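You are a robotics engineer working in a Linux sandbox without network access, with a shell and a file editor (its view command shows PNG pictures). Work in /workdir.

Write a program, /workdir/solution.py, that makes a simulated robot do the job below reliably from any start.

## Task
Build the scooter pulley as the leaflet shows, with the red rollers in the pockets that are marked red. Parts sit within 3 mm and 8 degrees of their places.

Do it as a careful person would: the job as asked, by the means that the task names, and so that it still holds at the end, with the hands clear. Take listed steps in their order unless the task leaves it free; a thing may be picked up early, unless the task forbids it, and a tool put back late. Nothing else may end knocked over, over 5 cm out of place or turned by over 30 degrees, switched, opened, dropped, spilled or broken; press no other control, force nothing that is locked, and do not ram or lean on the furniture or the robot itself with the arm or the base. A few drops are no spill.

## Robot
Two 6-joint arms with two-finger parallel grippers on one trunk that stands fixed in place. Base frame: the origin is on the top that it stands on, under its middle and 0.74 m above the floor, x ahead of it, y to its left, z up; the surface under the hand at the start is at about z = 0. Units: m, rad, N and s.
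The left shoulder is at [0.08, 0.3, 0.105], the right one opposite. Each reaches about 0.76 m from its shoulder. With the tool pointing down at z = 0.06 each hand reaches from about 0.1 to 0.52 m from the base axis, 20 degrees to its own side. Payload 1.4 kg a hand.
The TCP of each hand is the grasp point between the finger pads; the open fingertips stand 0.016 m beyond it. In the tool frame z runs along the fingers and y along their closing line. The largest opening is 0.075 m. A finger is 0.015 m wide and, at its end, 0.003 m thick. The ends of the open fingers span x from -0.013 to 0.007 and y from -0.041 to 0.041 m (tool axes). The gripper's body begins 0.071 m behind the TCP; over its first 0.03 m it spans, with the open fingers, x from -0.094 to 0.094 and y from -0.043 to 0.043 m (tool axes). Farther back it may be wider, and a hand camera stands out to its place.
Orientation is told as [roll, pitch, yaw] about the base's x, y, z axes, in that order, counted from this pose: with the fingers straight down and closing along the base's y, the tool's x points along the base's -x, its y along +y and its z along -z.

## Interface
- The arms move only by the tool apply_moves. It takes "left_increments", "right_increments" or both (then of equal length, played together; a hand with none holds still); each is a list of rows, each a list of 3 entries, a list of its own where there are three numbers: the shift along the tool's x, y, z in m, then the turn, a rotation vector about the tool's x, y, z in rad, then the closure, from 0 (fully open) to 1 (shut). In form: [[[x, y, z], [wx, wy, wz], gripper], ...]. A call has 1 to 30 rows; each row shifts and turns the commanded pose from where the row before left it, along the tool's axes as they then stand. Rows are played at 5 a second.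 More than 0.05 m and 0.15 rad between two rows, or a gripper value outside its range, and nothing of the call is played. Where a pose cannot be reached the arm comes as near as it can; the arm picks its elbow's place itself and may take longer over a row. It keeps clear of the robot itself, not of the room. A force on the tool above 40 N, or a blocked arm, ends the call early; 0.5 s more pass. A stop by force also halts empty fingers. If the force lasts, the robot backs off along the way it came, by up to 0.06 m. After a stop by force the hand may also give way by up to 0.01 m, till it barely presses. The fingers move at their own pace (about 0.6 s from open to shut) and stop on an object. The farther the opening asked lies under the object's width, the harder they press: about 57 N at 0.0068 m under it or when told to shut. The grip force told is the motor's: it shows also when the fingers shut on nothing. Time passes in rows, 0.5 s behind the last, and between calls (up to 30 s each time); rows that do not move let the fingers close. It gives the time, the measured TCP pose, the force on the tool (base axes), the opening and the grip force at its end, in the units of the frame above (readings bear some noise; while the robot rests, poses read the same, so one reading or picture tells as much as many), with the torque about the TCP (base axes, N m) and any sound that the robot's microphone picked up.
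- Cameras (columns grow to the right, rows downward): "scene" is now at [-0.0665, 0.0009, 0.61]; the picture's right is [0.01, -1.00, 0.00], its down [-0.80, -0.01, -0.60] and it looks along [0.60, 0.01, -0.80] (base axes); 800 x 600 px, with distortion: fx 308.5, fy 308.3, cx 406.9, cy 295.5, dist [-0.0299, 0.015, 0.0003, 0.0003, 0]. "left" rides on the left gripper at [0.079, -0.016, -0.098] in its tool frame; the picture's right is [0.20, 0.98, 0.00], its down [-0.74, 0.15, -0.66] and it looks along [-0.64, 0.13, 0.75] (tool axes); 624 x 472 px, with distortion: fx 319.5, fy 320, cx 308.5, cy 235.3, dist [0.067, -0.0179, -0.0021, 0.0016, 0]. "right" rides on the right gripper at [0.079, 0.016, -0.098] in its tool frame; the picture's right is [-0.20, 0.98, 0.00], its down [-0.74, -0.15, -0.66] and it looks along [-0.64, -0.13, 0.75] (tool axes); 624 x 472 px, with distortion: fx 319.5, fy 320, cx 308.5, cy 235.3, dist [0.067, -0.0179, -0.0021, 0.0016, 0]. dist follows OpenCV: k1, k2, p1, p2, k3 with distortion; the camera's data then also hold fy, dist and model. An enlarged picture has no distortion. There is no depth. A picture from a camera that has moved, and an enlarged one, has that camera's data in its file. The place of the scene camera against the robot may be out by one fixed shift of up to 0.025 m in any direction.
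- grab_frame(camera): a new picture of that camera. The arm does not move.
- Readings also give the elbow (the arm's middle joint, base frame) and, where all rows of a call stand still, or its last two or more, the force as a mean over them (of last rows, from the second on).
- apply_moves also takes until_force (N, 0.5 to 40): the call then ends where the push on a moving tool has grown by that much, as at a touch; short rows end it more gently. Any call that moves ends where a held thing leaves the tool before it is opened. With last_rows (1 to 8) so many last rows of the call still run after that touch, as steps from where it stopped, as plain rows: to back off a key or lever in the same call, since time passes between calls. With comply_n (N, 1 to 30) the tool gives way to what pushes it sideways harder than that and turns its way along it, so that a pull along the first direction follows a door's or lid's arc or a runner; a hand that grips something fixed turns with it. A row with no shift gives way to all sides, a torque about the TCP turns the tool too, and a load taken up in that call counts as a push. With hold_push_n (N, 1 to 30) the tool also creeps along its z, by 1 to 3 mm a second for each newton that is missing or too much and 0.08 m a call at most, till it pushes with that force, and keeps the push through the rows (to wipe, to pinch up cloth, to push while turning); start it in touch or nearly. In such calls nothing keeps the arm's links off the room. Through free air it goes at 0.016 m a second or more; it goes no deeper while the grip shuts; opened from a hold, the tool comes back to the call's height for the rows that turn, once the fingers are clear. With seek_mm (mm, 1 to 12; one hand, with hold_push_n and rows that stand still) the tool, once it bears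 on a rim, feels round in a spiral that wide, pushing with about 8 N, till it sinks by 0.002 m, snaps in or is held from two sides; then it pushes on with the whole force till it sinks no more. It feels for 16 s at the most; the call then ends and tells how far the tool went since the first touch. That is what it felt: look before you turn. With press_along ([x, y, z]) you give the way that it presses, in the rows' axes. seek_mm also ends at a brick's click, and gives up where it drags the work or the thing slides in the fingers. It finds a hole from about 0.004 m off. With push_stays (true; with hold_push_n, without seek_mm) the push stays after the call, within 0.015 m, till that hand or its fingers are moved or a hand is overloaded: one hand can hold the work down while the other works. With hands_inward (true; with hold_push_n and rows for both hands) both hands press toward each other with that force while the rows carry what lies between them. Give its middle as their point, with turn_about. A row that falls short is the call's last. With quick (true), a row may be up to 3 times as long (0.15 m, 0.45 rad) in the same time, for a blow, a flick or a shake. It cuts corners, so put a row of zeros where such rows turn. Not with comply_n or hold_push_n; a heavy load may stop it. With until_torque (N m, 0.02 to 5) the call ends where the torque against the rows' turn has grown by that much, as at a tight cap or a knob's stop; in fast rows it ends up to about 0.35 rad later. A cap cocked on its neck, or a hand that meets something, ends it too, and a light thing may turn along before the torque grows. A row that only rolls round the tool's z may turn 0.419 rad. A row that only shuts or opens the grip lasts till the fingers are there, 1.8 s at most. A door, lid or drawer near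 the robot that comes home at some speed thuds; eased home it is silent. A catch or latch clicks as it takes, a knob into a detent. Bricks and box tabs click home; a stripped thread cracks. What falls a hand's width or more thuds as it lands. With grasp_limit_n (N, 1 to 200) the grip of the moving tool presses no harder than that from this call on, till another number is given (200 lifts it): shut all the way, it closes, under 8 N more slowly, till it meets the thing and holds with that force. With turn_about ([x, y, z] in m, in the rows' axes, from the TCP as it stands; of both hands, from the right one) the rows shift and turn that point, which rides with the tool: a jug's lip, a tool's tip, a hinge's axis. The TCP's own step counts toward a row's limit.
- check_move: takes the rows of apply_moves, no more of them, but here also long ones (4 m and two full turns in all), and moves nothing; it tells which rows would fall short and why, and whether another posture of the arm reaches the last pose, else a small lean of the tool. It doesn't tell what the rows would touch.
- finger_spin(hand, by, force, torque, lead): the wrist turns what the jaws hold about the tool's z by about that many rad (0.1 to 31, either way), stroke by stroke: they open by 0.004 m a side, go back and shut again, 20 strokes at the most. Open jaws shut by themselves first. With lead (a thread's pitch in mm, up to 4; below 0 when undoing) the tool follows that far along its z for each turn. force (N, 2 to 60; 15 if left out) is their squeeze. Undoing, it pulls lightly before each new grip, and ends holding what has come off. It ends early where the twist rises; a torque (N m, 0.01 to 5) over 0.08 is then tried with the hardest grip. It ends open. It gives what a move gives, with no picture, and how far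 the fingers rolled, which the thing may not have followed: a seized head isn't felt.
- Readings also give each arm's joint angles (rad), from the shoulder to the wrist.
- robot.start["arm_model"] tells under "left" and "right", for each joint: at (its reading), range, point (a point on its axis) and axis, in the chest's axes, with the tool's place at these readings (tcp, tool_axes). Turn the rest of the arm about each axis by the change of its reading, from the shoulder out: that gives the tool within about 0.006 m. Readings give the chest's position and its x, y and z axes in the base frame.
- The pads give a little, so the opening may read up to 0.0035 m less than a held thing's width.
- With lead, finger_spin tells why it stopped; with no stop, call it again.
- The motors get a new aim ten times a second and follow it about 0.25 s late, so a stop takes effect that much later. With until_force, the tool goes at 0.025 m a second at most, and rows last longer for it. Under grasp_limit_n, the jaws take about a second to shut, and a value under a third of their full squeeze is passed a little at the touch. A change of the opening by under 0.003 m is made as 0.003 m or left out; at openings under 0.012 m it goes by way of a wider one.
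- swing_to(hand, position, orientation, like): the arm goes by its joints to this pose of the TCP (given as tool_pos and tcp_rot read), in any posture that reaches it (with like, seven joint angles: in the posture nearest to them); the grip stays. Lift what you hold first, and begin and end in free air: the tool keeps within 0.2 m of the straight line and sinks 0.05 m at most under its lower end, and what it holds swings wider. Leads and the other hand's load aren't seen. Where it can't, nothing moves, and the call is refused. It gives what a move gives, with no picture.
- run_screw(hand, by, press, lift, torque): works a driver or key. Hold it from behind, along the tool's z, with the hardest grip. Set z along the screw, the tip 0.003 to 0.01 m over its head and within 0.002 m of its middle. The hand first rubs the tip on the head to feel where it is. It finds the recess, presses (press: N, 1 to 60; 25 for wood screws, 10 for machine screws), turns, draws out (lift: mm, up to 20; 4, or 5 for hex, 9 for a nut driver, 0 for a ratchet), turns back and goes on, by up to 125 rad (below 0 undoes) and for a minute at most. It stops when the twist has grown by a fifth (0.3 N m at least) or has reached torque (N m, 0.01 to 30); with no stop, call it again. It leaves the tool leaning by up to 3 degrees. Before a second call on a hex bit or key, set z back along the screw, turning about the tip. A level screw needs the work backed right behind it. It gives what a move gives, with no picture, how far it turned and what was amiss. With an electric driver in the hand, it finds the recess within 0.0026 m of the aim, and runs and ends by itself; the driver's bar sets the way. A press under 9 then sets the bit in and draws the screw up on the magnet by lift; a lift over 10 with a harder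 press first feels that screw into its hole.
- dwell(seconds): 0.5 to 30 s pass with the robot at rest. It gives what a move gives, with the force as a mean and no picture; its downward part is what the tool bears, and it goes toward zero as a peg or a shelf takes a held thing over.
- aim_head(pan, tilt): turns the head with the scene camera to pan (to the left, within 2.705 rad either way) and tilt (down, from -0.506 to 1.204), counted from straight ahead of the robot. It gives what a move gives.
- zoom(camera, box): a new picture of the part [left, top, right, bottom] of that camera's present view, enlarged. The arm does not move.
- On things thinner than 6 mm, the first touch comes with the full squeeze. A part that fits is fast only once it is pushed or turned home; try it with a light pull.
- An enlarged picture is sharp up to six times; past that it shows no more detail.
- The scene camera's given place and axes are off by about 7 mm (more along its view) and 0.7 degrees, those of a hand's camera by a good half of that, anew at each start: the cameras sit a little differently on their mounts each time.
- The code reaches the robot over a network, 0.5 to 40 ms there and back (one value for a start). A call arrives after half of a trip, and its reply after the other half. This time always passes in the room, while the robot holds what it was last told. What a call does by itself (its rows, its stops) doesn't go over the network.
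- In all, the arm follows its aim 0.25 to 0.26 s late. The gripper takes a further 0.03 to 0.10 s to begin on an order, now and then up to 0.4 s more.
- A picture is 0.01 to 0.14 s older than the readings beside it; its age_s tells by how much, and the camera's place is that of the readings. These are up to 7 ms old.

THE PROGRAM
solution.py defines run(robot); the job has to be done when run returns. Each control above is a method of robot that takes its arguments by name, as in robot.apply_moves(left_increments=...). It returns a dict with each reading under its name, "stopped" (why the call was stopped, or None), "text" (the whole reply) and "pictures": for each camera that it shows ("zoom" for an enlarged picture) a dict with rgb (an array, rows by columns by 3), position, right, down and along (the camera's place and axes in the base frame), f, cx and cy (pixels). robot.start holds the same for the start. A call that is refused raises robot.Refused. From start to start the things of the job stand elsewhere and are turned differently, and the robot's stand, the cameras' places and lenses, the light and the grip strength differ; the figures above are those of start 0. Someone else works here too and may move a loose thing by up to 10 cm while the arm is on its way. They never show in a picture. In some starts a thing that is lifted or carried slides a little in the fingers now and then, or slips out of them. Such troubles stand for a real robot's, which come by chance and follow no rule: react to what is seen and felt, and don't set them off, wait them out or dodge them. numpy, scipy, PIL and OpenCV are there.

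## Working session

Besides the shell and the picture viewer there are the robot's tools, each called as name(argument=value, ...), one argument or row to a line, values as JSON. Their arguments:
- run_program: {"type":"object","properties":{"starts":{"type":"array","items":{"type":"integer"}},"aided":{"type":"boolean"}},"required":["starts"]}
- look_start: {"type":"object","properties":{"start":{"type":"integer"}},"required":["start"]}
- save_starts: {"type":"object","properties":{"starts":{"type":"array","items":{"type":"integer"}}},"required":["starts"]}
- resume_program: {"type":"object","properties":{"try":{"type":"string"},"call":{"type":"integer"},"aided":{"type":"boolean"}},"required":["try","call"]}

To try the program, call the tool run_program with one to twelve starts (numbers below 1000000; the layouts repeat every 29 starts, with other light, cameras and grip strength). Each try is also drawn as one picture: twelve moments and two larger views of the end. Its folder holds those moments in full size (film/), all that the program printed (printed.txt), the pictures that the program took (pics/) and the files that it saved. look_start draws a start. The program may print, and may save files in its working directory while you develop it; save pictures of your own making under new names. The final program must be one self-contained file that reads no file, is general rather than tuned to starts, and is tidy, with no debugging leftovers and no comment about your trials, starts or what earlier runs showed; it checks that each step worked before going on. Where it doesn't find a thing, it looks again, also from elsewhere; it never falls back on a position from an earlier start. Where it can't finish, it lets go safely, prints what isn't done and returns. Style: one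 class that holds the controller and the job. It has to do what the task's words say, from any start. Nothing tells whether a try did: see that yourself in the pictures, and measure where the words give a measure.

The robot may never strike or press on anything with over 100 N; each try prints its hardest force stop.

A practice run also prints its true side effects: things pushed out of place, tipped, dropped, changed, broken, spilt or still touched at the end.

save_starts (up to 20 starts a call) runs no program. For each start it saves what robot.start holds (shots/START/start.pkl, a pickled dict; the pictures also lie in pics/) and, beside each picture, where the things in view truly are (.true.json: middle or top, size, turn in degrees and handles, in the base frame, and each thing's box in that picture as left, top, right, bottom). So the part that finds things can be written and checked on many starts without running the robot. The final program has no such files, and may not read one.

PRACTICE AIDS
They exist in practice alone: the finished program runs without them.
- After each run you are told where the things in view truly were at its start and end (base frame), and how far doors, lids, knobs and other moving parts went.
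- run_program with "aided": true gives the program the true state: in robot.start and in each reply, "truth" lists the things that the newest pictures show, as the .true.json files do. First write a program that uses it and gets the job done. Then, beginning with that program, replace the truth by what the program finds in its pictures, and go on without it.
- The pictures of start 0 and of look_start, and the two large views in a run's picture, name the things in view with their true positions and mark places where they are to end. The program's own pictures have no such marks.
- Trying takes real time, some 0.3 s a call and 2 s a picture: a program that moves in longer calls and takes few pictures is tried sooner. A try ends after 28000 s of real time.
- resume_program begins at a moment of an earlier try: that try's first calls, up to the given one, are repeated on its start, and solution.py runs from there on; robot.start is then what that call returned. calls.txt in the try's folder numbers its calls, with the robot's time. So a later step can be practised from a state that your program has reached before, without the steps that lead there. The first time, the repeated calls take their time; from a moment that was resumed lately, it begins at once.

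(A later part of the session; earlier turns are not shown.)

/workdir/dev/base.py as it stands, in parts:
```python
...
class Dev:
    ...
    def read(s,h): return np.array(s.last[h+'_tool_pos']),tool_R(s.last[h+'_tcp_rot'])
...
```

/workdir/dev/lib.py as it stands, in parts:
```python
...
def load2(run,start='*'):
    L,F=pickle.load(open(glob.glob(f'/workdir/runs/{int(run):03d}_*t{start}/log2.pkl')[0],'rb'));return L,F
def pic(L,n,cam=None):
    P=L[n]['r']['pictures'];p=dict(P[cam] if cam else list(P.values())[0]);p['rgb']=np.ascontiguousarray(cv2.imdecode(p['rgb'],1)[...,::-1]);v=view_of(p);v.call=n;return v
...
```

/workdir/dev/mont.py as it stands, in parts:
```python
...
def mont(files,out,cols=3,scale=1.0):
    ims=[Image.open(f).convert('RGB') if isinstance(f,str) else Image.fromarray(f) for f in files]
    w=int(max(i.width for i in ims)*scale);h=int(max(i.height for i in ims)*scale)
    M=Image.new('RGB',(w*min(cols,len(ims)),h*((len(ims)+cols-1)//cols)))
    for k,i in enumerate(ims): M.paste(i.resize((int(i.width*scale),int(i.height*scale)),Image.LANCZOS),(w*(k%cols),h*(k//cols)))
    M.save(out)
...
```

```bash
cd /workdir && cat src/60_class.py
```

```text
# ---------------------------------------------------------------- the controller and the job

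class PulleyBuilder:
    def __init__(self, robot):
        self.robot = robot
        self.state = robot.start
        self.scene = view_of(robot.start["pictures"]["scene"])
        self.arms = [self.new_arm(name) for name in SIDE]
        self.random = np.random.default_rng(0)
        self.sheave = self.board = self.leaflet = None
        self.sheave_shape = sheave_shape()
        self.open_seats = []
        self.built = []
        self.lying = []

    def new_arm(self, name):
        view, tool = view_of(self.state["pictures"][name]), told_pose(self.state, name)
        return Record(name=name, view=view, eye=inv(tool) @ view.told, command=tool, closure=0.0, held=None,
                      errors=np.zeros(len(ERROR_SPREADS)), calibrated=False,
                      bias=np.zeros(6), lag=np.array([0.0045, 0.013, 0.007, 0.0055, 0.007, 0.005]))

    # ------------------------------------------------------------ moving

    def angles(self, arm):
        return told_angles(self.state, arm.name)

    def tool(self, arm):
        return tool_at(arm, self.angles(arm))

    def gap(self, arm):
        return self.state[arm.name + "_finger_gap"]

    def other(self, arm):
        return self.arms[arm is self.arms[0]]

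    def play(self, arm, aims):
        """Commands rows of joint angles; False where the robot ended the move early."""
        for first in range(0, len(aims), 30):
            rows = []
            for T in forward(arm.name, np.array(aims[first:first + 30])):
                step, arm.command = between(arm.command, T), T
                rows.append([step[:3].tolist(), step[3:].tolist(), arm.closure])
            self.state = self.robot.apply_moves(**{arm.name + "_increments": rows})
            if self.state["stopped"] or "out of reach" in self.state["text"]:
                arm.command, arm.bias = forward(arm.name, self.angles(arm)), np.zeros(6)
                return False
        return True

    def aim(self, arm):
        return inverse(arm.name, arm.command)[0]

    def move(self, arm, legs):
        """Moves through legs of (angles, stride, via). Each joint is aimed past its goal by what friction holds back."""
        at, aims = self.angles(arm), [self.aim(arm)]
        for goal, stride, via in legs:
            way = goal - (at if via is None else curve(at, via, goal, np.array([[0.8]]))[0])
            heading = np.sign(way) * (np.abs(way) > arm.lag / 3)
            aims += list(paced(arm.name, aims[-1], goal + arm.bias + arm.lag * heading, stride, via))
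            at = goal
        if not self.play(arm, aims[1:]):
            return False
        miss, driven = at - self.angles(arm), np.abs(way) > 0.015
        slack = np.where(driven, 0, arm.lag)
        surprise = miss - np.clip(miss, -slack * (1 + heading), slack * (1 - heading))
        arm.bias += 0.6 * np.clip(surprise, -0.03, 0.03)
        return True

    def set_gap(self, arm, gap):
        arm.closure = float(np.clip(1 - gap / 0.075, 0, 1))

    def grip(self, arm, gap):
        self.set_gap(arm, gap)
        self.play(arm, [self.aim(arm)] * 2)

    def pillars(self, without):
        things = [part_pillars(part.kind, part.T) for part in self.lying if part is not without]
        things += [part_pillars(part.kind, self.sheave @ part.T) for part in self.built
                   if part.kind is PLATE or part.kind is SHOE]
        return np.concatenate(things + [carried(self.sheave, SHEAVE_PILLARS), carried(self.board, BOARD_PILLARS)])

    def clearance(self, arm, angles, gap, without=None, load=None):
        """How far the arm stays from everything but the part named; load: balls that the hand carries."""
        links, hand = arm_balls(arm, angles, gap)
        if load is not None:
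            hand = np.concatenate([hand, carried(tool_at(arm, angles), load)], -2)
        whole, other = np.concatenate([links, hand], -2), self.other(arm)
        foot = pose(None, arm.errors[18:])
        stands = carried(foot, [[0, 0, 0.05, 0.055], [0.06, 0.3, 0.13, 0.055], [0.06, -0.3, 0.13, 0.055]])
        apart = [(hand[..., 2] - hand[..., 3]).min(-1) - BOARD_TOP,
                 off_pillars(hand, stands),
                 off_pillars(whole, carried(foot, [[-0.01, 0, 0.7, 0.05]])),
                 off_balls(hand, links[..., :8, :]),
                 off_balls(whole, np.concatenate(arm_balls(other, self.angles(other), self.gap(other)))) - 0.02]
        if self.leaflet is not None:
            apart += [off_pillars(hand, self.pillars(without)), off_leaflet(whole, self.leaflet)]
        return np.min(apart, 0)

    def at_cruise(self, arm, angles):
        """The angles as far up toward the cruising height as the arm goes freely."""
        climb = CRUISE - tool_at(arm, angles)[2, 3]
        options = np.array([lifted(arm.name, angles, share * max(climb, 0), tilt)
                            for share in (1, 0.6, 0.3, 0) for tilt in (2, 0, 4)])
        free = np.minimum(self.clearance(arm, options, self.gap(arm)), 0.01)
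        return options[np.argmax(free - (inverse(arm.name, forward(arm.name, options))[1] < 0.015))]

    def way_between(self, arm, start, end):
        """Angles to pass through, so that the arm keeps clear and the hand stays near the straight line."""
        gap = max(self.gap(arm), 0.075 * (1 - arm.closure))
        load = arm.held and load_balls(arm.held.kind, arm.held.T)
        shares = np.linspace(0, 1, 21)[:, None]
        ends = forward(arm.name, np.array([start, end]))[:, :3, 3]
        straight = ends[0] + shares * (ends[1] - ends[0])
        via, spread = (start + end) / 2, 0.05 + 0.2 * min(np.abs(end - start).max(), 1.5)
        for attempt in range(12):
            vias = via + spread * 0.8 ** attempt * np.r_[np.zeros((1, 6)), self.random.normal(size=(30, 6))]
            angles = curve(start, vias, end, shares)
            T = forward(arm.name, angles)
            free = self.clearance(arm, angles, gap, load=load)
            outside = np.maximum(LOWEST + 0.02 - angles, angles - HIGHEST + 0.02).max(-1)
            outside = np.maximum(outside, 0.02 - inverse(arm.name, T)[1]).clip(0)
            stray = np.linalg.norm(T[..., :3, 3] - straight, axis=-1).max(-1)
            cost = (3000 * (0.025 - free).clip(0) ** 2 + 30 * outside).sum(-1) + 4 * stray
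            cost += 0.3 * np.linalg.norm(vias - (start + end) / 2, axis=-1)
            best = np.argmin(cost)
            via = vias[best]
            clear = free[best].min() > min(0.012, free[best, [0, -1]].min() - 0.002) and not outside[best, 1:-1].any()
            if clear and (attempt > 2 or stray[best] < 0.02):
                return via
        return via if free[best].min() > 0.002 else None

    def travel(self, arm, goal):
        """Up, across and down to the goal's angles."""
        start, end = self.at_cruise(arm, self.angles(arm)), self.at_cruise(arm, goal)
        via = self.way_between(arm, start, end)
        return via is not None and self.move(arm, [(start, 0.025, None), (end, 0.045, via), (goal, 0.02, None)])

    def land(self, arm, goal, near=0.0012):
        """Comes down on the goal's angles from a little above, till the readings agree."""
        for _ in range(3):
            if not self.move(arm, [(lifted(arm.name, goal, 0.015), 0.01, None), (goal, 0.007, None)]):
                return False
            if np.abs(between(self.tool(arm), tool_at(arm, goal))[:3]).max() < near:
                break
        return True

    def park(self, arm):
        """Folds the arm where it neither hides the board from the scene camera nor is near it."""
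        now = self.angles(arm)
        options = np.array([[turn, shoulder, elbow, -shoulder - elbow - 0.35, 0, 0] for turn in np.arange(-2, 2.1, 0.2)
                            for shoulder, elbow in ((-0.6, 0.6), (-0.3, 0.5), (-0.05, 0.45))])
        cost = 0.02 * np.abs(options - now).sum(1) + 100 * (0.04 - self.clearance(arm, options, self.gap(arm))).clip(0)
        if self.board is not None:
            balls = np.concatenate(arm_balls(arm, options, self.gap(arm)), -2)
            spots = board_spots(self.board, 0.03)
            eye = self.scene.camera[:3, 3]
            aside = np.linalg.norm(np.cross(balls[..., None, :3] - eye, unit(spots - eye)), axis=-1)
            cost += 10 * (aside < balls[..., 3:] + 0.01).any(1).mean(1)
            cost -= 2 * np.linalg.norm(balls[..., None, :2] - spots[:, :2], axis=-1).min(-1).mean(-1) - options[:, 1]
        goal = options[np.argmin(cost)]
        if np.abs(goal - now).max() > 0.1:
            self.travel(arm, goal)

    # ------------------------------------------------------------ looking

    def zoom(self, camera, wide, points):
        """An enlarged picture that holds the points (camera's axes)."""
        pixels = np.clip(project(wide, points), 0, wide.size)
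        low, high = pixels.min(0), pixels.max(0)
        half = wide.size / 2 * np.clip(((high - low) / wide.size).max(), 1 / 6, 0.9)
        middle = np.clip((low + high) / 2, half, wide.size - half)
        box = [int(edge) for edge in np.r_[middle - half, middle + half]]
        return view_of(self.robot.zoom(camera=camera, box=box)["pictures"]["zoom"])

    def scene_look(self, points):
        view = self.zoom("scene", self.scene, apply(inv(self.scene.camera), points))
        view.camera = self.scene.camera
        return view

    def hand_look(self, arm, points):
        camera = self.tool(arm) @ arm.eye
        view = self.zoom(arm.name, arm.view, apply(inv(camera), points))
        view.camera, view.screens = camera, apply(inv(arm.eye), fingers_shape(self.gap(arm)).faces)
        return view

    def find_sheave(self):
        """Finds the sheave, its marks, the board and the leaflet with the scene camera."""
        for place in grey_discs(self.scene, BOARD_TOP + 0.02, 5):
            view = self.scene_look(ball_round(place, 0.07))
            guesses = [pose(rz(yaw), place - 0.02 * UP) for yaw in np.radians(range(0, 120, 5))]
            fits = best_fit(view, self.sheave_shape, guesses, 0.02, keep=4, height=0.03, shift=0.03, tilt=0.02)
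            fit = max(fits, key=lambda f: f.share)
            marked = marked_pockets(view, fit.seen)
            if fit.share < 0.45 or len(marked) != RED.count:
                continue
            drop = (BOARD_TOP - fit.T[2, 3]) * UP
            self.scene.camera = shifted(self.scene.camera, drop)
            self.sheave = pose(rz(yaw_of(fit.T)), fit.T[:3, 3] + drop)
            self.sheave_shape, self.open_seats = sheave_shape(marked), seats_of(marked)
            self.board = levelled(find_board(self.scene, self.sheave).T, BOARD_TOP)
            self.leaflet = levelled(find_leaflet(self.scene, self.board).T, 0)
            return True
        return False

    def missing(self, kind):
        return sum(s.kind is kind for s in self.open_seats) - sum(part.kind is kind for part in self.lying)

    def taken(self, kind, place):
        things = [(self.sheave, 0.052)] + [(part.T, part.kind.size) for part in self.lying]
        return any(np.linalg.norm((T[:3, 3] - place)[:2]) < size + 0.6 * kind.size - 0.003 for T, size in things)

    def gather(self, views, kind, rests):
        """Adds the parts of a kind that pictures show lying about to the map."""
        fits = []
        for view in views:
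            pixels = []
            for pixel in candidates(view, kind, self.board, rests):
                place = onto_level(view, view.camera, pixel, BOARD_TOP + 0.012)[0]
                whole = inside(view, project(view, apply(inv(view.camera), ball_round(place, kind.size)))).all()
                if whole and not self.taken(kind, place):
                    pixels.append(pixel)
            fits += [spot(view, kind, pixel, rests) for pixel in pixels[:kind.count + 3]]
        for fit in sorted(fits, key=lambda f: -f.quality):
            if fit.quality > kind.enough and self.missing(kind) > 0 and not self.taken(kind, fit.T[:3, 3]):
                self.lying.append(Record(kind=kind, T=fit.T, quality=fit.quality))

    def survey(self):
        """Maps the parts on the board with the scene camera."""
        for arm in self.arms:
            self.park(arm)
        self.lying = []
        views = [self.scene_look(apply(self.board, [[x + dx, y, 0.01] for dx in (-0.13, 0.13) for y in (-0.15, 0.15)]))
                 for x in (-0.24, 0, 0.24)]
        for kind in (PLATE, RED, YELLOW, SHOE):
            if self.missing(kind):
                self.gather(views, kind, kind.rests)
        for way in BOSS.rests:
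            if self.missing(BOSS):
                self.gather(views, BOSS, [way])

    def calibrate(self, arm):
        """Learns where the camera sits by the fingers and how the joints are off, from sights of the sheave."""
        self.set_gap(arm, 0.075)
        if self.other(arm).calibrated:
            arm.errors[18:] = self.other(arm).errors[18:]
        middle, sights = apply(self.sheave, 0.02 * UP), []
        bearing = np.arctan2(middle[1] - LINKS[0, 1] * SIDE[arm.name], middle[0] - LINKS[0, 0])
        for roll, tilt, lean, back in ((0, 0.1, 0, 0.22), (1.1, 0, 0.2, 0.19), (1.7, 0.35, -0.1, 0.19),
                                       (-0.3, 0.4, 0, 0.19), (-1.1, 0, -0.2, 0.19), (-1.7, 0.35, 0.1, 0.19)):
            options = []
            for more in np.arange(0, 0.8, 0.1):
                R = rz(bearing) @ ry(-tilt - more) @ rx(lean) @ upright(roll)
                T = pose(R, middle - R @ (arm.eye[:3, 3] + back * unit(np.array([-0.42, 0.1 * SIDE[arm.name], 0.9]))))
                options.append(shifted(T, max(0, 0.12 - 0.02 * bool(sights) - T[2, 3]) * UP))
            angles, room = angles_for(arm, np.array(options))
            fine = (room > 0.05) & (self.clearance(arm, angles, 0.075) > 0.015)
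            if not fine.any() or not self.travel(arm, angles[np.argmax(fine)]):
                continue
            view = self.hand_look(arm, np.r_[ball_round(middle, 0.065 if sights else 0.09), self.fingertips(arm)])
            if not sights:
                self.find_fingers(arm, view)
            fit = best_slide(view, self.sheave_shape, self.sheave, 0.02 if sights else 0.06)
            if fit.share > 0.45:
                sights.append((self.angles(arm), fit.seen))
                arm.errors = calibrated(arm, sights, self.sheave)
        arm.calibrated = len(sights) > 2

    def fingertips(self, arm):
        half = self.gap(arm) / 2 + 0.012
        return apply(self.tool(arm), [[-0.01, y, z] for y in (-half, half) for z in (-0.015, 0.02)])

    def find_fingers(self, arm, view):
        fingers = fingers_shape(self.gap(arm))
        seen, _ = slide_search(view, fingers, inv(arm.eye), 0.012)
        fit = fit_pose(view, fingers, seen, loose(0.005, 0.005), spreads=(0.002, 0.0012, 0.0007, 0.0004, 0.00025))
        if fit.share > 0.4:
            arm.eye = inv(fit.T)
            view.camera, view.screens = self.tool(arm) @ arm.eye, apply(fit.T, fingers.faces)

    # ------------------------------------------------------------ planning

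    def pose_costs(self, arm, T, gap, heights, without=None):
        """How awkward tool poses are, together with the way up from them; infinite where they can't be used."""
        flat = T.reshape(-1, 4, 4)
        cost = np.full(len(flat), np.inf)
        angles, room = angles_for(arm, flat)
        open_to = np.nonzero((room > 0.025) & (flat[:, 2, 2] < -0.55))[0]
        if len(open_to):
            above = np.array([lifted(arm.name, angles[open_to], height, tilt) for height, tilt in heights])
            room = np.minimum(room[open_to], inverse(arm.name, forward(arm.name, above))[1].min(0))
            free = self.clearance(arm, above, gap, without).min(0)
            slant = np.arccos(flat[open_to, 2, :3] @ unit(arm.eye[:3, 3] - FINGERTIP))
            cost[open_to] = np.where((room > 0.025) & (free > -0.001), 1.5 * (slant - 0.45) ** 2
                                     + 2 * (1 - room / 0.12).clip(0) + 3 * (1 - free / 0.004).clip(0), np.inf)
        return cost.reshape(T.shape[:-2])

    def pick_costs(self, arm, part, grasps, width):
        """Costs by grasp and by turn of the part."""
        T = part.T @ part.kind.alike @ grasps[:, None]
        return self.pose_costs(arm, T, width + 0.012, ((0, 0), (0.012, 2), (HOVER, 2)), part)

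    def place_poses(self, kind, seats, grasps, height):
        """Tool poses by grasp, seat and turn of the part."""
        targets = np.array([shifted(self.sheave @ s.T, height(s) * UP) for s in seats])
        return targets[:, None] @ kind.alike @ grasps[:, None, None]

    def place_costs(self, arm, kind, seats, grasps, width):
        T = self.place_poses(kind, seats, grasps, lambda s: s.release + 0.002)
        rise = max(seats[0].entry - seats[0].release, 0.015 * (kind is PLATE))
        return self.pose_costs(arm, T, width + 0.005, ((0, 0), (rise + 0.004, 0), (rise + 0.02, 2)))

    def detour(self, arm, T):
        """A cost for how far tool poses are turned from the present one."""
        return turn_between(T, self.tool(arm)) * 0.1 + turn_between(T, self.tool(arm)).clip(0, 0.4)

    def plan(self, kind, arms, parts):
        """The least awkward way to take one of these parts to a seat: cost, arm, part and grasp."""
        grasps, width = grasps_of(kind)
        seats = [s for s in self.open_seats if s.kind is kind]
        plans = []
        for arm in arms:
            placing = self.place_costs(arm, kind, seats, grasps, width).min((1, 2)) + 1.5 * (not arm.calibrated)
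            for part in parts:
                T = part.T @ kind.alike @ grasps[:, None]
                cost = self.pick_costs(arm, part, grasps, width) + placing[:, None] + self.detour(arm, T)
                g, k = np.unravel_index(np.argmin(cost), cost.shape)
                plans.append(Record(cost=cost[g, k], arm=arm, part=part, grasp=kind.alike[k] @ grasps[g], width=width))
        return min(plans, key=lambda p: p.cost)

    # ------------------------------------------------------------ picking

    def sight(self, arm, part):
        """Looks at a lying part with the hand's camera and corrects its pose; False where it isn't there."""
        view = self.hand_look(arm, ball_round(part.T[:3, 3], part.kind.size + 0.016))
        guesses = [pose(rz(yaw) @ part.T[:3, :3], part.T[:3, 3]) for yaw in (-0.15, 0, 0.15)]
        fits = [rate(view, part.kind, fit) for fit in best_fit(view, part.kind.shape, guesses, 0.014, keep=2, height=0.003)]
        fit = max(fits, key=lambda f: f.quality)
        if fit.quality > part.kind.enough:
            part.T = fit.T
        return fit.quality > part.kind.enough

    def pick(self, plan):
        arm, part = plan.arm, plan.part
        self.set_gap(arm, plan.width + 0.012)
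        for _ in range(3):
            if not self.travel(arm, lifted(arm.name, angles_for(arm, part.T @ plan.grasp)[0], HOVER)):
                return False
            expected = part.T @ plan.grasp
            if not self.sight(arm, part):
                return False
            plan = self.plan(part.kind, [arm], [part])
            if plan.cost == np.inf:
                return False
            if (np.abs(between(expected, part.T @ plan.grasp)) < np.repeat([0.012, 0.3], 3)).all():
                break
        else:
            return False
        if not self.land(arm, angles_for(arm, part.T @ plan.grasp)[0]):
            return False
        self.grip(arm, 0)
        held = pose(plan.grasp[:3, :3].T, (inv(self.tool(arm)) @ part.T)[:3, 3] * [1, 0, 1])
        self.lying = [other for other in self.lying if other is not part]
        arm.held = Record(kind=part.kind, T=held, width=plan.width, grasp=plan.grasp)
        return True

    def look_in_hand(self, arm):
        """Measures the held part and the sheave in one picture."""
        held, tool = arm.held, self.tool(arm)
        points = np.r_[apply(self.sheave, arc(0.054, 0.024, count=12)), ball_round(apply(tool, held.T[:3, 3]), held.kind.size + 0.005)]
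        view = self.hand_look(arm, points)
        turn = np.kron(np.eye(2), held.T[:3, :3])
        prior = turn.T @ loose([0.003, 0.001, 0.003], [0.02, 0.08, 0.02]) @ turn
        seen, _ = slide_search(view, held.kind.shape, inv(arm.eye) @ held.T, 0.004, view.screens)
        fit = rate(view, held.kind, fit_in_room(view, held.kind.shape, view.camera @ seen, prior))
        held.T = arm.eye @ fit.seen
        view.screens = np.r_[view.screens, apply(fit.seen, held.kind.shape.faces)]
        return self.see_sheave(view), fit

    def see_sheave(self, view):
        whole = joined(self.sheave_shape, *[shape(apply(part.T, part.kind.shape.faces)) for part in self.built])
        fit, = best_fit(view, whole, [self.sheave], 0.005, tilt=0.005, yaw=0.05)
        if fit.share > 0.4:
            self.sheave = fit.T
        return fit

    # ------------------------------------------------------------ placing

    def choose_seat(self, arm):
        """The seat for the held part, and the part's pose over it in the sheave's frame."""
        kind = arm.held.kind
        seats = [s for s in self.open_seats if s.kind is kind]
        cost = self.place_costs(arm, kind, seats, inv(arm.held.T)[None], arm.held.width)[0]
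        j, k = np.unravel_index(np.argmin(cost), cost.shape)
        return (seats[j], seats[j].T @ kind.alike[k]) if cost[j, k] < np.inf else (None, None)

    def over(self, arm, target, height):
        """The angles that hold the part at this height over its target."""
        return angles_for(arm, self.sheave @ shifted(target, height * UP) @ inv(arm.held.T))[0]

    def miss(self, arm, place, target):
        """Where the held part is, and how it is turned from its target, in the seat's axes."""
        into = inv(place.axes)
        T = into @ inv(self.sheave) @ self.tool(arm) @ arm.held.T
        return np.r_[T[:3, 3], rotvec(T[:3, :3] @ (into @ target)[:3, :3].T)]

    def seek(self, arm, force, width):
        down = -self.tool(arm)[2, :3]
        self.state = self.robot.apply_moves(**{arm.name + "_increments": [[[0, 0, 0], [0, 0, 0], arm.closure]] * 5},
                                            hold_push_n=force, seek_mm=width, press_along=down.tolist())
        arm.command, arm.bias = forward(arm.name, self.angles(arm)), np.zeros(6)


def run(robot):
    PulleyBuilder(robot).build()
```

```bash
cd /workdir && cat dev/mk.sh dev/tap.py dev/e9.py dev/lib.py dev/replay.py dev/a10.py
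```

```text
#!/bin/sh
cd /workdir; cat src/*.py dev/tap.py "$@" > solution.py; python -m py_compile solution.py
# ---- development tap
import pickle, time, traceback
np.set_printoptions(precision=2,suppress=True,linewidth=200)
LOG=[];FITS=[]
class Tap:
    def __init__(s,robot):
        s._r=robot;s.start=robot.start;s.Refused=robot.Refused;s.n=0;s._keep('start',{},robot.start)
    def _keep(s,name,kw,r):
        rr={k:v for k,v in r.items() if k!='pictures'};rr['pictures']={}
        for k,p in r['pictures'].items():
            p['call']=s.n
            rr['pictures'][k]={**p,'rgb':cv2.imencode('.jpg',p['rgb'][...,::-1],[cv2.IMWRITE_JPEG_QUALITY,95,cv2.IMWRITE_JPEG_SAMPLING_FACTOR,cv2.IMWRITE_JPEG_SAMPLING_FACTOR_444])[1]}
        LOG.append(dict(name=name,kw=kw,r=rr))
    def __getattr__(s,name):
        def f(**kw):
            s.n+=1;r=getattr(s._r,name)(**kw);s._keep(name,kw,r)
            odd=[l for l in r['text'].split('\n') if not l.startswith(('clock','left_','right_','chest','head pan','left joints allow','right joints allow'))]
            if name not in('zoom','grab_frame') and (odd or r['stopped']): print(f'[{s.n}] ROBOT',name,r['stopped'],odd)
            return r
        return f
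_view_of=view_of
def view_of(p):
    v=_view_of(p);v.call=p.get('call');return v
def say(*a): print(f'[{len(LOG)-1}]',*[round(float(x),2) if isinstance(x,(float,np.floating)) else x for x in a])
def note(tag,view,name,seen,**more): FITS.append(dict(tag=tag,call=view.call,name=name,seen=seen,camera=view.camera,screens=view.screens.astype(np.float32),**more))
def tapped(robot,job):
    try: job(Tap(robot))
    except Exception: print(traceback.format_exc())
    finally: pickle.dump((LOG,FITS),open('log2.pkl','wb'))
_rate=rate
def rate(view,kind,fit):
    f=_rate(view,kind,fit)
    if view.size[0]<700 and f.count: note('rate',view,kind.name,f.seen,q=f.quality,share=f.share)
    return f
MM=np.array([1e3]*3+[57.3]*3)
_ss=PulleyBuilder.see_sheave
def _see(self,view):
    f=_ss(self,view);note('see',view,'sheave',f.seen,q=f.share,share=f.share);return f
PulleyBuilder.see_sheave=_see
def job(robot):
    b=PulleyBuilder(robot);b.find_sheave();b.survey()
    arm=b.plan(BOSS,b.arms,[p for p in b.lying if p.kind is BOSS]).arm;b.calibrate(arm);S0=b.sheave
    for kind in KINDS:
      for n in range(kind.count):
        parts=[p for p in b.lying if p.kind is kind]
        if not parts or not b.pick(b.plan(kind,[arm],parts)): say('no pick',kind.name);b.survey();continue
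        say('==',kind.name,'gap',b.gap(arm)*1e3,between(inv(arm.held.grasp),arm.held.T)[:3]*1e3)
        place,target=b.choose_seat(arm)
        def look(tag):
            fs,fp=b.look_in_hand(arm);say(tag,(b.miss(arm,place,target)*MM).round(1),'q',fs.share,fp.quality,'held',(between(inv(arm.held.grasp),arm.held.T)*MM).round(1),'sheave',(between(S0,b.sheave)*MM).round(1))
        top=place.entry+(0.024 if kind is PLATE else .008)
        b.travel(arm,b.over(arm,target,top));look('arrive')
        b.land(arm,b.over(arm,target,place.entry+.003),.0008);look('landed')
        if kind is not PLATE: t=b.state['clock'];b.seek(arm,5,3);say('took',b.state['clock']-t,b.state['left_contact_force']);look('sought')
        else: b.move(arm,[(b.over(arm,target,place.entry),.003,None)]);look('down')
        b.grip(arm,arm.held.width+.005);arm.held=None;b.open_seats=[s for s in b.open_seats if s is not place];b.built.append(Record(kind=kind,T=place.home))
        b.move(arm,[(lifted(arm.name,b.angles(arm),.03),.012,None)]);v=b.hand_look(arm,ball_round(b.sheave[:3,3]+.025*UP,.055));b.see_sheave(v)
    b.park(arm);b.scene_look(ball_round(b.sheave[:3,3]+.025*UP,.055))
def run(robot): tapped(robot,job)
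import numpy as np, cv2, pickle, json, sys, glob, os
from types import SimpleNamespace as Record
from scipy.spatial.transform import Rotation
from PIL import Image
np.set_printoptions(precision=4,suppress=True,linewidth=200)
PIXEL_MIDDLE=0.5; EDGE_NOISE=2.0
for _f in sorted(glob.glob('/workdir/src/*.py')): exec(compile(open(_f).read(),_f,'exec'))
exec(open('/workdir/dev/mont.py').read().split("if __name__")[0])
def draw(view,s,T,img=None,col=(0,255,0),screens=None,step=0.0004,up=1):
    img=cv2.resize(view.rgb,None,fx=up,fy=up,interpolation=cv2.INTER_CUBIC) if img is None else img
    p,a=seen_outline(view,s,T,screens,step)
    for u,v in (project(view,apply(T,p))+.5)*up-.5: img[int(round(v)),int(round(u))]=col
    return img
def shape_fit(build,par,free,views,poses,spreads=(0.0015,0.001,0.0006,0.0004,0.00025,0.00018),screens=None,prior=None,sd=1.0,step=0.0006,group=None,extra=None):
    """joint fit of shape parameters (mm) and poses"""
    par=dict(par);poses=list(poses);n=len(free);p0=dict(par);T0=list(poses)
    group=group or list(range(len(views)));extra=extra or [{}]*len(views)
    prior=loose(0.02,0.2) if prior is None else prior
    for spread in spreads:
      for rep in range(2):
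        data=[]
        for i,v in enumerate(views):
            T=poses[group[i]]
            if i==0 or extra[i]!=extra[i-1]: s=build(**par,**extra[i]); ds=[build(**{**par,k:par[k]+1e-3},**extra[i]) for k in free]
            sigma=max(spread*v.f[0]/T[2,3],0.7);blur=1.0 if sigma<2.2 else 1.6 if sigma<5 else 3.0
            eye=inv(T)[:3,3]
            def alll(s):
                return np.concatenate([s.lines] + [line for profile in s.barrels for line in silhouette(profile, eye)])
            L=alll(s);ln=np.linalg.norm(L[:,1]-L[:,0],axis=1);ends=np.cumsum(ln);at=np.arange(step/2,ends[-1],step);j=np.searchsorted(ends,at);t=((ends[j]-at)/ln[j])[:,None]
            P=lambda L:L[j,1]*(1-t)+L[j,0]*t
            pts=P(L);al=unit(L[j,1]-L[j,0]);there=apply(T,pts)
            k=inside(v,project(v,there),4)&(np.linalg.norm(np.cross(unit(there),al@T[:3,:3].T),axis=1)>0.25)
            k[k]=~hidden(there[k],apply(T,s.faces))
            if screens is not None and screens[i] is not None: k[k]=~hidden(there[k],screens[i])
            px,nm=pixels_and_normals(v,T,pts[k],al[k]);a,w=edge_peaks(v,blur,px,nm,3.5*sigma)
            J=np.zeros((k.sum(),n+6*len(poses)))
            for m,d in enumerate(ds): J[:,m]=((project(v,apply(T,P(alll(d))[k]))-px)*nm).sum(1)/1e-3
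            for m,d in enumerate(1e-5*np.eye(6)): J[:,n+6*group[i]+m]=((project(v,apply(nudge(T,d),pts[k]))-px)*nm).sum(1)/1e-5
            data.append((J,a,w,np.full(len(J),sigma)))
        J,a,w0,sg=[np.concatenate(x) for x in zip(*data)]
        import scipy.linalg as sl
        PR=sl.block_diag(np.eye(n)/sd**2,*[prior]*len(poses));off=np.concatenate([[par[k]-p0[k] for k in free]]+[between(A,B) for A,B in zip(T0,poses)])
        d=np.zeros(J.shape[1])
        for _ in range(8):
            gap=a-(J@d)[:,None];w=w0*np.exp(-.5*(gap/sg[:,None])**2);tot=w.sum(1);tr=tot/(tot+.25);pull=(w*gap).sum(1)/(tot+1e-9)
            H=(J.T*(tr/sg**2/4))@J+PR;d+=np.linalg.solve(H,J.T@(tr*pull/sg**2/4)-PR@(off+d))
        for m,k in enumerate(free): par[k]+=d[m]
        poses=[nudge(T,d[n+6*i:n+6*i+6]) for i,T in enumerate(poses)]
    sdv=np.sqrt(np.diag(np.linalg.inv(H)))[:n]
    print(', '.join(f'{k}={par[k]:.2f}({e:.2f})' for k,e in zip(free,sdv)),'share',tr.mean().round(3),'rms px',np.sqrt((tr*pull**2).sum()/tr.sum()).round(2))
    return par,poses
def blobs_red(view):
    x=view.rgb.astype(float);m=((x[...,0]>1.9*x[...,1])&(x[...,0]>1.9*x[...,2])&(x[...,0]>80)).astype(np.uint8)
    n,l,st,c=cv2.connectedComponentsWithStats(m);return [c[i] for i in range(1,n) if st[i,4]>30]
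def load(run):
    L=pickle.load(open(glob.glob(f'/workdir/runs/{run}*/log.pkl')[0],'rb'))
    for e in L:
        for k,p in e['r']['pictures'].items():
            if p['rgb'].ndim<3: p['rgb']=cv2.imdecode(p['rgb'],1)
            e['view']=view_of(p)
    return L

import inspect
def defaults(f): return {k:float(v.default) for k,v in inspect.signature(f).parameters.items() if k!='gap'}

def shot(s):
    st=pickle.load(open(f'/workdir/shots/{s}/start.pkl','rb'));return st,json.load(open(f'/workdir/shots/{s}/pics/000_scene.true.json'))['things']
def load2(run,start='*'):
    L,F=pickle.load(open(glob.glob(f'/workdir/runs/{int(run):03d}_*t{start}/log2.pkl')[0],'rb'));return L,F
def pic(L,n,cam=None):
    P=L[n]['r']['pictures'];p=dict(P[cam] if cam else list(P.values())[0]);p['rgb']=np.ascontiguousarray(cv2.imdecode(p['rgb'],1)[...,::-1]);v=view_of(p);v.call=n;return v
SHAPES={k.name:k.shape for k in KINDS};SHAPES['sheave']=sheave_shape((0,2,4));KIND={k.name:k for k in KINDS}
def fview(L,f):
    v=pic(L,f['call']);v.camera=f['camera'];v.screens=f['screens'].astype(float);return v
def crop(L,f,size=240,pad=1.5,lines=True):
    v=fview(L,f);s=SHAPES[f['name']];px=project(v,apply(f['seen'],s.faces.reshape(-1,3)));c=(px.min(0)+px.max(0))/2;h=np.ptp(px,axis=0).max()/2*pad;k=size/2/h
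    im=cv2.warpAffine(v.rgb,np.array([[k,0,size/2-k*c[0]],[0,k,size/2-k*c[1]]]),(size,size),flags=cv2.INTER_CUBIC)
    p,a=seen_outline(v,s,f['seen'],v.screens,f['seen'][2,3]/v.f[0]/k*3)
    for u,w in np.round((project(v,apply(f['seen'],p))-c)*k+size/2).astype(int):
        if lines and 0<=u<size and 0<=w<size: im[w,u]=(0,255,0)
    cv2.putText(im,f"{f['call']} {f['tag']} {f.get('q',0):.2f}",(2,12),0,.42,(255,255,255));return im
exec(open('/workdir/dev/lib.py').read())
class Replay:
    class Refused(Exception): pass
    def __init__(s,L): s.L=L;s.n=0;s.start=s.get(0)
    def get(s,n):
        r=dict(s.L[n]['r']);r['pictures']={k:{**p,'rgb':np.ascontiguousarray(cv2.imdecode(p['rgb'],1)[...,::-1])} for k,p in r['pictures'].items()};return r
    def __getattr__(s,name):
        def f(**kw):
            s.n+=1
            if s.n>=len(s.L) or s.L[s.n]['name']!=name: raise KeyboardInterrupt(f'replay ends at {s.n} {name}')
            return s.get(s.n)
        return f
def replay(run,start='*',file='/workdir/solution.py'):
    L,_=load2(run,start);g={'__name__':'sol'};exec(compile(open(file).read(),file,'exec'),g);d=os.getcwd();os.chdir('/tmp')
    try: g['run'](Replay(L))
    except KeyboardInterrupt as e: print(e)
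    os.chdir(d);return L,g['FITS'],g
if __name__=='__main__' and len(sys.argv)>1:
    L,F,g=replay(*sys.argv[1:3]);mont([crop(L,f,300) for f in F if 'seen' in f][-12:],'/workdir/pics/m1.png',6)
exec(open('dev/lib.py').read())
L,F=load2(sys.argv[1]);h='left';C=told_pose(L[0]['r'],h);prev=told_angles(L[0]['r'],h)
for n,e in enumerate(L):
    if e['name']!='apply_moves' or 'left_increments' not in e['kw']: continue
    R=e['kw']['left_increments'];path=sum(np.linalg.norm(a) for a,b,c in R)
    for a,b,c in R: C=nudge(C,np.r_[a,b])
    q=told_angles(e['r'],h);T=forward(h,q)
    if int(sys.argv[2])<=n<=int(sys.argv[3]): print(n,len(R),f'{path*1e3:4.0f}','q-aim',((q-inverse(h,C)[0])*1e3).round().astype(int),'xyz',((T[:3,3]-C[:3,3])*1e3).round(1),'rot',(rotvec(T[:3,:3]@C[:3,:3].T)*1e3).round().astype(int),'F',e['r']['left_contact_force'],'SEEK'*('seek_mm' in e['kw']))
    if 'seek_mm' in e['kw'] or 'out of reach' in e['r']['text']: C=T
```

```bash
cd /workdir && ls runs runs/012* runs/012*/film start0/pics shots | head -90; cat runs/012*/printed.txt | head -100
```

```text
runs:
002_start0
003_start0
004_start0
005_start0
006_start0
007_start0
008_start0
008_start18
008_start9
009_start0
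010_start0
011_start0
012_start0

runs/012_start0:
calls.txt
film
film.png
log2.pkl
pics
printed.txt
solution.py

runs/012_start0/film:
00_0s.png
01_31s.png
02_60s.png
03_79s.png
04_112s.png
05_134s.png
06_198s.png
07_250s.png
08_297s.png
09_373s.png
10_442s.png
11_521s.png

shots:
0
1
10
11
12
13
14
15
16
17
18
19
2
3
4
5
6
7
8
9

start0/pics:
000_left.json
000_left.png
000_right.json
000_right.png
000_scene.json
000_scene.png
[26] == boss gap 22.9 [-0.06 -0.11  0.44]
[29] arrive [-2.8 -4.1 46.  -0.6 -0.5  0. ] q 0.78 0.7 held [-0.9 -1.8 -0.3  0.2 -0.6 -0.1] sheave [ 0.6  1.1  0.   0.3  0.1 -0.1]
[32] landed [ 0.5  2.8 47.5  3.4 -2.   0. ] q 0.78 0.7 held [ 0.2  1.2  3.2  3.8 -2.5 -0. ] sheave [ 1.1  1.4 -0.3  0.4  0.  -0.2]
[33] ROBOT apply_moves None ['the left tool went since the first touch: [0.0001, 0.0001, 0.0001]']
[33] took 18.8 [-1.3, 0.7, 3.1]
[34] sought [-0.7 -1.4 23.9 -0.2  0.3 -0.9] q 0.77 0.66 held [-1.4 -2.9 -1.3 -1.3  0.9 -0.1] sheave [ 0.1 -0.  -1.1  0.2  0.2  0.5]
[43] == red roller gap 12.8 [2.06 2.71 0.  ]
[45] arrive [ 2.6  0.4 37.2  0.8  0.2 -0.6] q 0.75 0.84 held [ 2.7  2.7  0.3  0.4 -0.1 -0. ] sheave [-0.6 -0.4 -0.2  0.2  0.2  0.7]
[49] landed [ 0.3 -1.7 32.4 -0.2  0.1 -0.1] q 0.74 0.79 held [ 2.7  2.9  0.3  0.6 -0.3 -0. ] sheave [-0.6  0.4 -0.4  0.2  0.1  0.6]
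[50] ROBOT apply_moves None ['the left tool went since the first touch: [0.0, 0.0003, 0.0002]']
[50] took 17.7 [-2.0, -0.4, 4.3]
[51] sought [ 0.7 -0.6 26.9  1.3 -2.1 -0.7] q 0.76 0.83 held [ 3.   3.3  0.1  0.9 -0.2  0. ] sheave [ 0.7 -1.6 -1.1 -0.  -0.1  0.7]
[60] == red roller gap 13.0 [-0.7   1.94  0.  ]
[62] arrive [ 3.4  3.1 42.2  0.7 -1.1 -0.1] q 0.77 0.77 held [-2.2  0.4  0.7  0.1 -0.   0. ] sheave [ 0.1 -0.9 -0.2  0.2  0.2  0.4]
[66] landed [ 2.8  1.5 29.   0.7  0.2 -0.2] q 0.77 0.65 held [-3.1 -1.9  1.  -0.1 -0.3  0. ] sheave [-0.  -0.   0.2  0.2  0.1  0.3]
[67] ROBOT apply_moves None ['the left tool went since the first touch: [-0.0002, 0.0003, 0.0]']
[67] took 17.9 [-2.5, 0.3, 3.3]
[68] sought [ 3.2  1.3 23.  -0.6  0.1 -0.6] q 0.77 0.79 held [-3.3 -1.5  1.2  0.2  0.1  0. ] sheave [ 0.5 -1.  -1.1  0.3 -0.   0.2]
[77] == red roller gap 13.0 [0.81 1.93 0.  ]
[79] arrive [ 0.1 -0.8 42.4 -0.3  0.  -0.7] q 0.74 0.78 held [ 1.1  2.6  0.1  0.6 -0.  -0. ] sheave [ 0.8 -0.8  0.1  0.   0.   1.6]
[81] landed [ 0.7 -0.5 33.7  0.  -0.3  0.2] q 0.76 0.77 held [0.9 2.1 0.2 0.8 0.  0. ] sheave [ 0.6 -0.  -0.2  0.   0.   1.5]
[82] ROBOT apply_moves None ['the left tool went since the first touch: [-0.0001, 0.0, 0.0]']
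[82] took 17.7 [-1.0, 0.5, 3.9]
[83] sought [ 0.7 -0.4 26.4  0.1 -0.6  0.5] q 0.76 0.77 held [ 1.2  2.7 -0.   0.9 -0.   0. ] sheave [ 1.  -1.2 -0.4 -0.   0.1  1.6]
[92] == yellow roller gap 13.0 [-0.56  1.66  0.  ]
[94] arrive [-0.6  4.2 38.6  0.1 -0.5 -0. ] q 0.74 0.49 held [-1.4 -1.1  0.7 -0.  -0.2  0. ] sheave [-0.6  0.  -0.2 -0.1 -0.1  1.4]
[98] landed [-3.   0.4 30.1 -0.5  0.6 -0.1] q 0.74 0.48 held [-1.6 -1.2  0.7  0.2 -0.2  0. ] sheave [ 0.3  0.9  0.2  0.  -0.1  1.5]
[99] ROBOT apply_moves None ['the left tool went since the first touch: [0.0001, -0.0007, -0.0041]']
[99] took 17.7 [-0.2, -1.5, 6.7]
[100] sought [ 4.3  1.9 18.9  0.3 -0.3 -0.3] q 0.74 0.37 held [-4.7 -5.9  1.4  0.3 -0.1  0. ] sheave [ 1.1 -0.7 -0.3  0.1 -0.   2. ]
[109] == yellow roller gap 12.8 [-2.48  0.15  0.  ]
[111] arrive [ 0.4 -3.7 40.7 -0.   0.4 -0. ] q 0.76 0.4 held [-2.3  0.1  0.2  0.1 -0.  -0. ] sheave [ 1.5  1.6 -0.2  0.5 -0.   1.4]
[115] landed [ 0.3 -0.5 32.5  0.1 -0.1  0.1] q 0.77 0.41 held [-2.5 -0.2  0.2  0.1  0.1  0. ] sheave [ 1.   1.5 -0.5  0.6 -0.   1.4]
[116] ROBOT apply_moves None ['the left tool went since the first touch: [0.0003, 0.0008, 0.0003]']
[116] took 18.0 [-1.6, -0.3, 3.8]
[117] sought [ 0.9 -0.6 26.   0.8 -3.   0.2] q 0.79 0.4 held [-1.9  0.9 -0.1  0.1  0.3  0. ] sheave [ 1.5 -1.4 -1.1  0.2  0.1  1.3]
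[126] == yellow roller gap 12.6 [ 2.77 -1.27 -0.  ]
[128] arrive [ 8.   1.3 32.8  0.6 -1.1  0.5] q 0.77 0.71 held [3.4 0.1 0.  0.1 0.2 0. ] sheave [ 1.9 -0.6 -0.   0.  -0.2  0.3]
[132] landed [ 2.9  4.7 30.7  1.  -0.4  0.3] q 0.78 0.68 held [ 3.4 -0.   0.1  0.3  0.4  0. ] sheave [ 2.  -1.4  0.6 -0.  -0.1  0.4]
[133] ROBOT apply_moves None ['the left tool went since the first touch: [0.0001, 0.0002, -0.0001]']
[133] took 17.4 [-1.4, -0.4, 7.1]
[134] sought [ 3.5  4.3 30.5 -0.3 -2.6 -0.4] q 0.76 0.5 held [ 3.3 -0.2  0.2  0.4  0.4  0. ] sheave [ 1.9 -0.6 -0.3  0.2  0.   0.5]
[135] ROBOT apply_moves None ["left hand out of reach, approached as far as the arm can: row 1 (row 1: the arm can't take that pose from this posture; short by 0.0 m and 0.052 rad)"]
[142] == ramp plate gap 25.2 [0.28 0.21 1.43]
[144] arrive [-1.6  3.5 39.7  1.5 -1.  -0.2] q 0.65 0.75 held [-0.1  0.   1.   0.1  0.3 -0.1] sheave [ 1.2 -0.1  0.9 -0.4 -0.   0.3]
[148] landed [-1.   2.9 33.  -3.4  0.1 -1. ] q 0.69 0.74 held [ 0.5  0.3  1.4  2.  -2.3 -0.5] sheave [ 1.4 -1.4  0.5 -0.1  0.2  0.8]
[150] down [-0.9  2.  31.7 -5.5  0.1 -1.5] q 0.69 0.72 held [ 1.1  0.8  1.6  4.5 -6.2 -1.4] sheave [ 1.3 -1.9  0.8 -0.2  0.3  1.1]
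[158] == guide shoe gap 14.9 [ 0.7  -0.    0.86]
[160] arrive [ 0.5  1.2 59.9  0.3  0.8  0.6] q 0.74 0.8 held [ 2.7 -0.   1.7  0.3  0.2  0.4] sheave [ 1.8 -0.2  0.2  0.1  0.1  0.9]
[163] landed [ 0.1 -0.3 53.5  0.3 -0.   0.1] q 0.76 0.78 held [ 2.5 -0.1  1.4  0.3 -0.1  0.3] sheave [ 2.3  0.6 -0.4  0.4 -0.1  0.9]
[164] ROBOT apply_moves None ['the left tool went since the first touch: [-0.0002, 0.0001, -0.0015]']
[164] took 18.6 [1.4, -1.4, 6.6]
[165] sought [-0.2 -0.5 34.1 -0.4  0.1  1. ] q 0.73 0.5 held [ 2.5 -0.2  1.4 -0.3 -0.   0.5] sheave [ 2.1 -0.1 -0.6  0.4 -0.1  0.7]
[173] == guide shoe gap 15.1 [-0.04  0.    1.65]
[175] arrive [ 2.5 -3.8 56.7  0.2 -0.  -0.3] q 0.64 0.74 held [ 1.6  0.3  0.7  0.3 -0.5  0.1] sheave [ 2.9 -0.2 -0.4 -0.1 -0.7  0.5]
[179] landed [-0.5  2.1 53.2 -0.1  0.4  0.2] q 0.65 0.71 held [ 1.6  0.3  0.6  0.4 -0.3  0.4] sheave [ 2.4 -0.6 -0.4 -0.2 -1.   0.4]
[180] ROBOT apply_moves None ['the left tool went since the first touch: [-0.0003, -0.0005, -0.0025]']
[180] took 17.9 [0.7, -1.0, 7.2]
[181] sought [-0.9  0.2 40.8 -1.   1.   0.4] q 0.52 0.75 held [ 1.6  0.3  0.6  0.6 -0.4  0.4] sheave [ 2.6 -1.1 -1.  -0.  -1.   0.4]
[186] ROBOT apply_moves None ['left hand out of reach, approached as far as the arm can: row 27 (row 27: joint 6 at its end (1 is at the shoulder); short by 0.006 m and 0.052 rad)']
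[186] no pick guide shoe
```

View /workdir/start0/pics/000_scene.png

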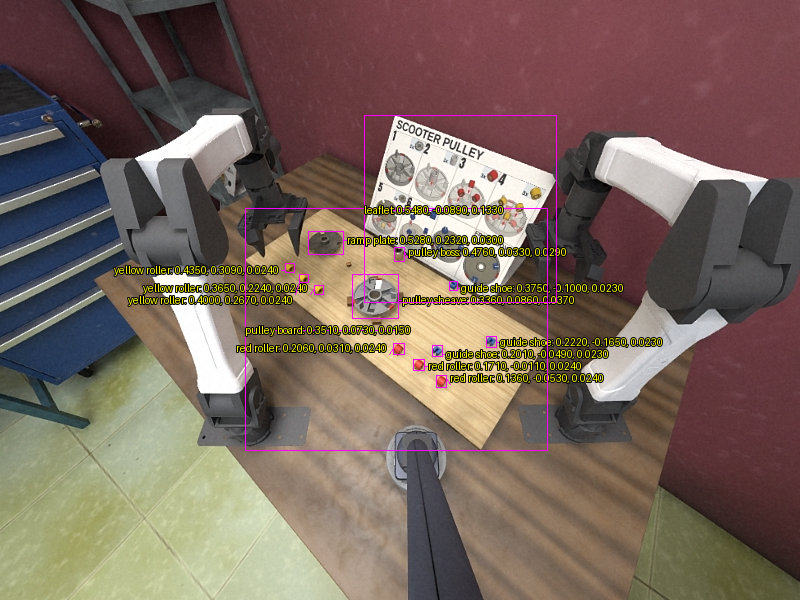

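```bash
cd /workdir && cat dev/mont.py && python - <<'E'
exec(open('dev/lib.py').read())
L,F=load2(12)
mont([pic(L,n).rgb for n in (29,32,45,49,66,98)],'/workdir/pics/m1.png',3)
E
```

```text
import sys
from PIL import Image
def mont(files,out,cols=3,scale=1.0):
    ims=[Image.open(f).convert('RGB') if isinstance(f,str) else Image.fromarray(f) for f in files]
    w=int(max(i.width for i in ims)*scale);h=int(max(i.height for i in ims)*scale)
    M=Image.new('RGB',(w*min(cols,len(ims)),h*((len(ims)+cols-1)//cols)))
    for k,i in enumerate(ims): M.paste(i.resize((int(i.width*scale),int(i.height*scale)),Image.LANCZOS),(w*(k%cols),h*(k//cols)))
    M.save(out)
if __name__=='__main__': mont(sys.argv[4:],sys.argv[1],int(sys.argv[2]),float(sys.argv[3]))
```

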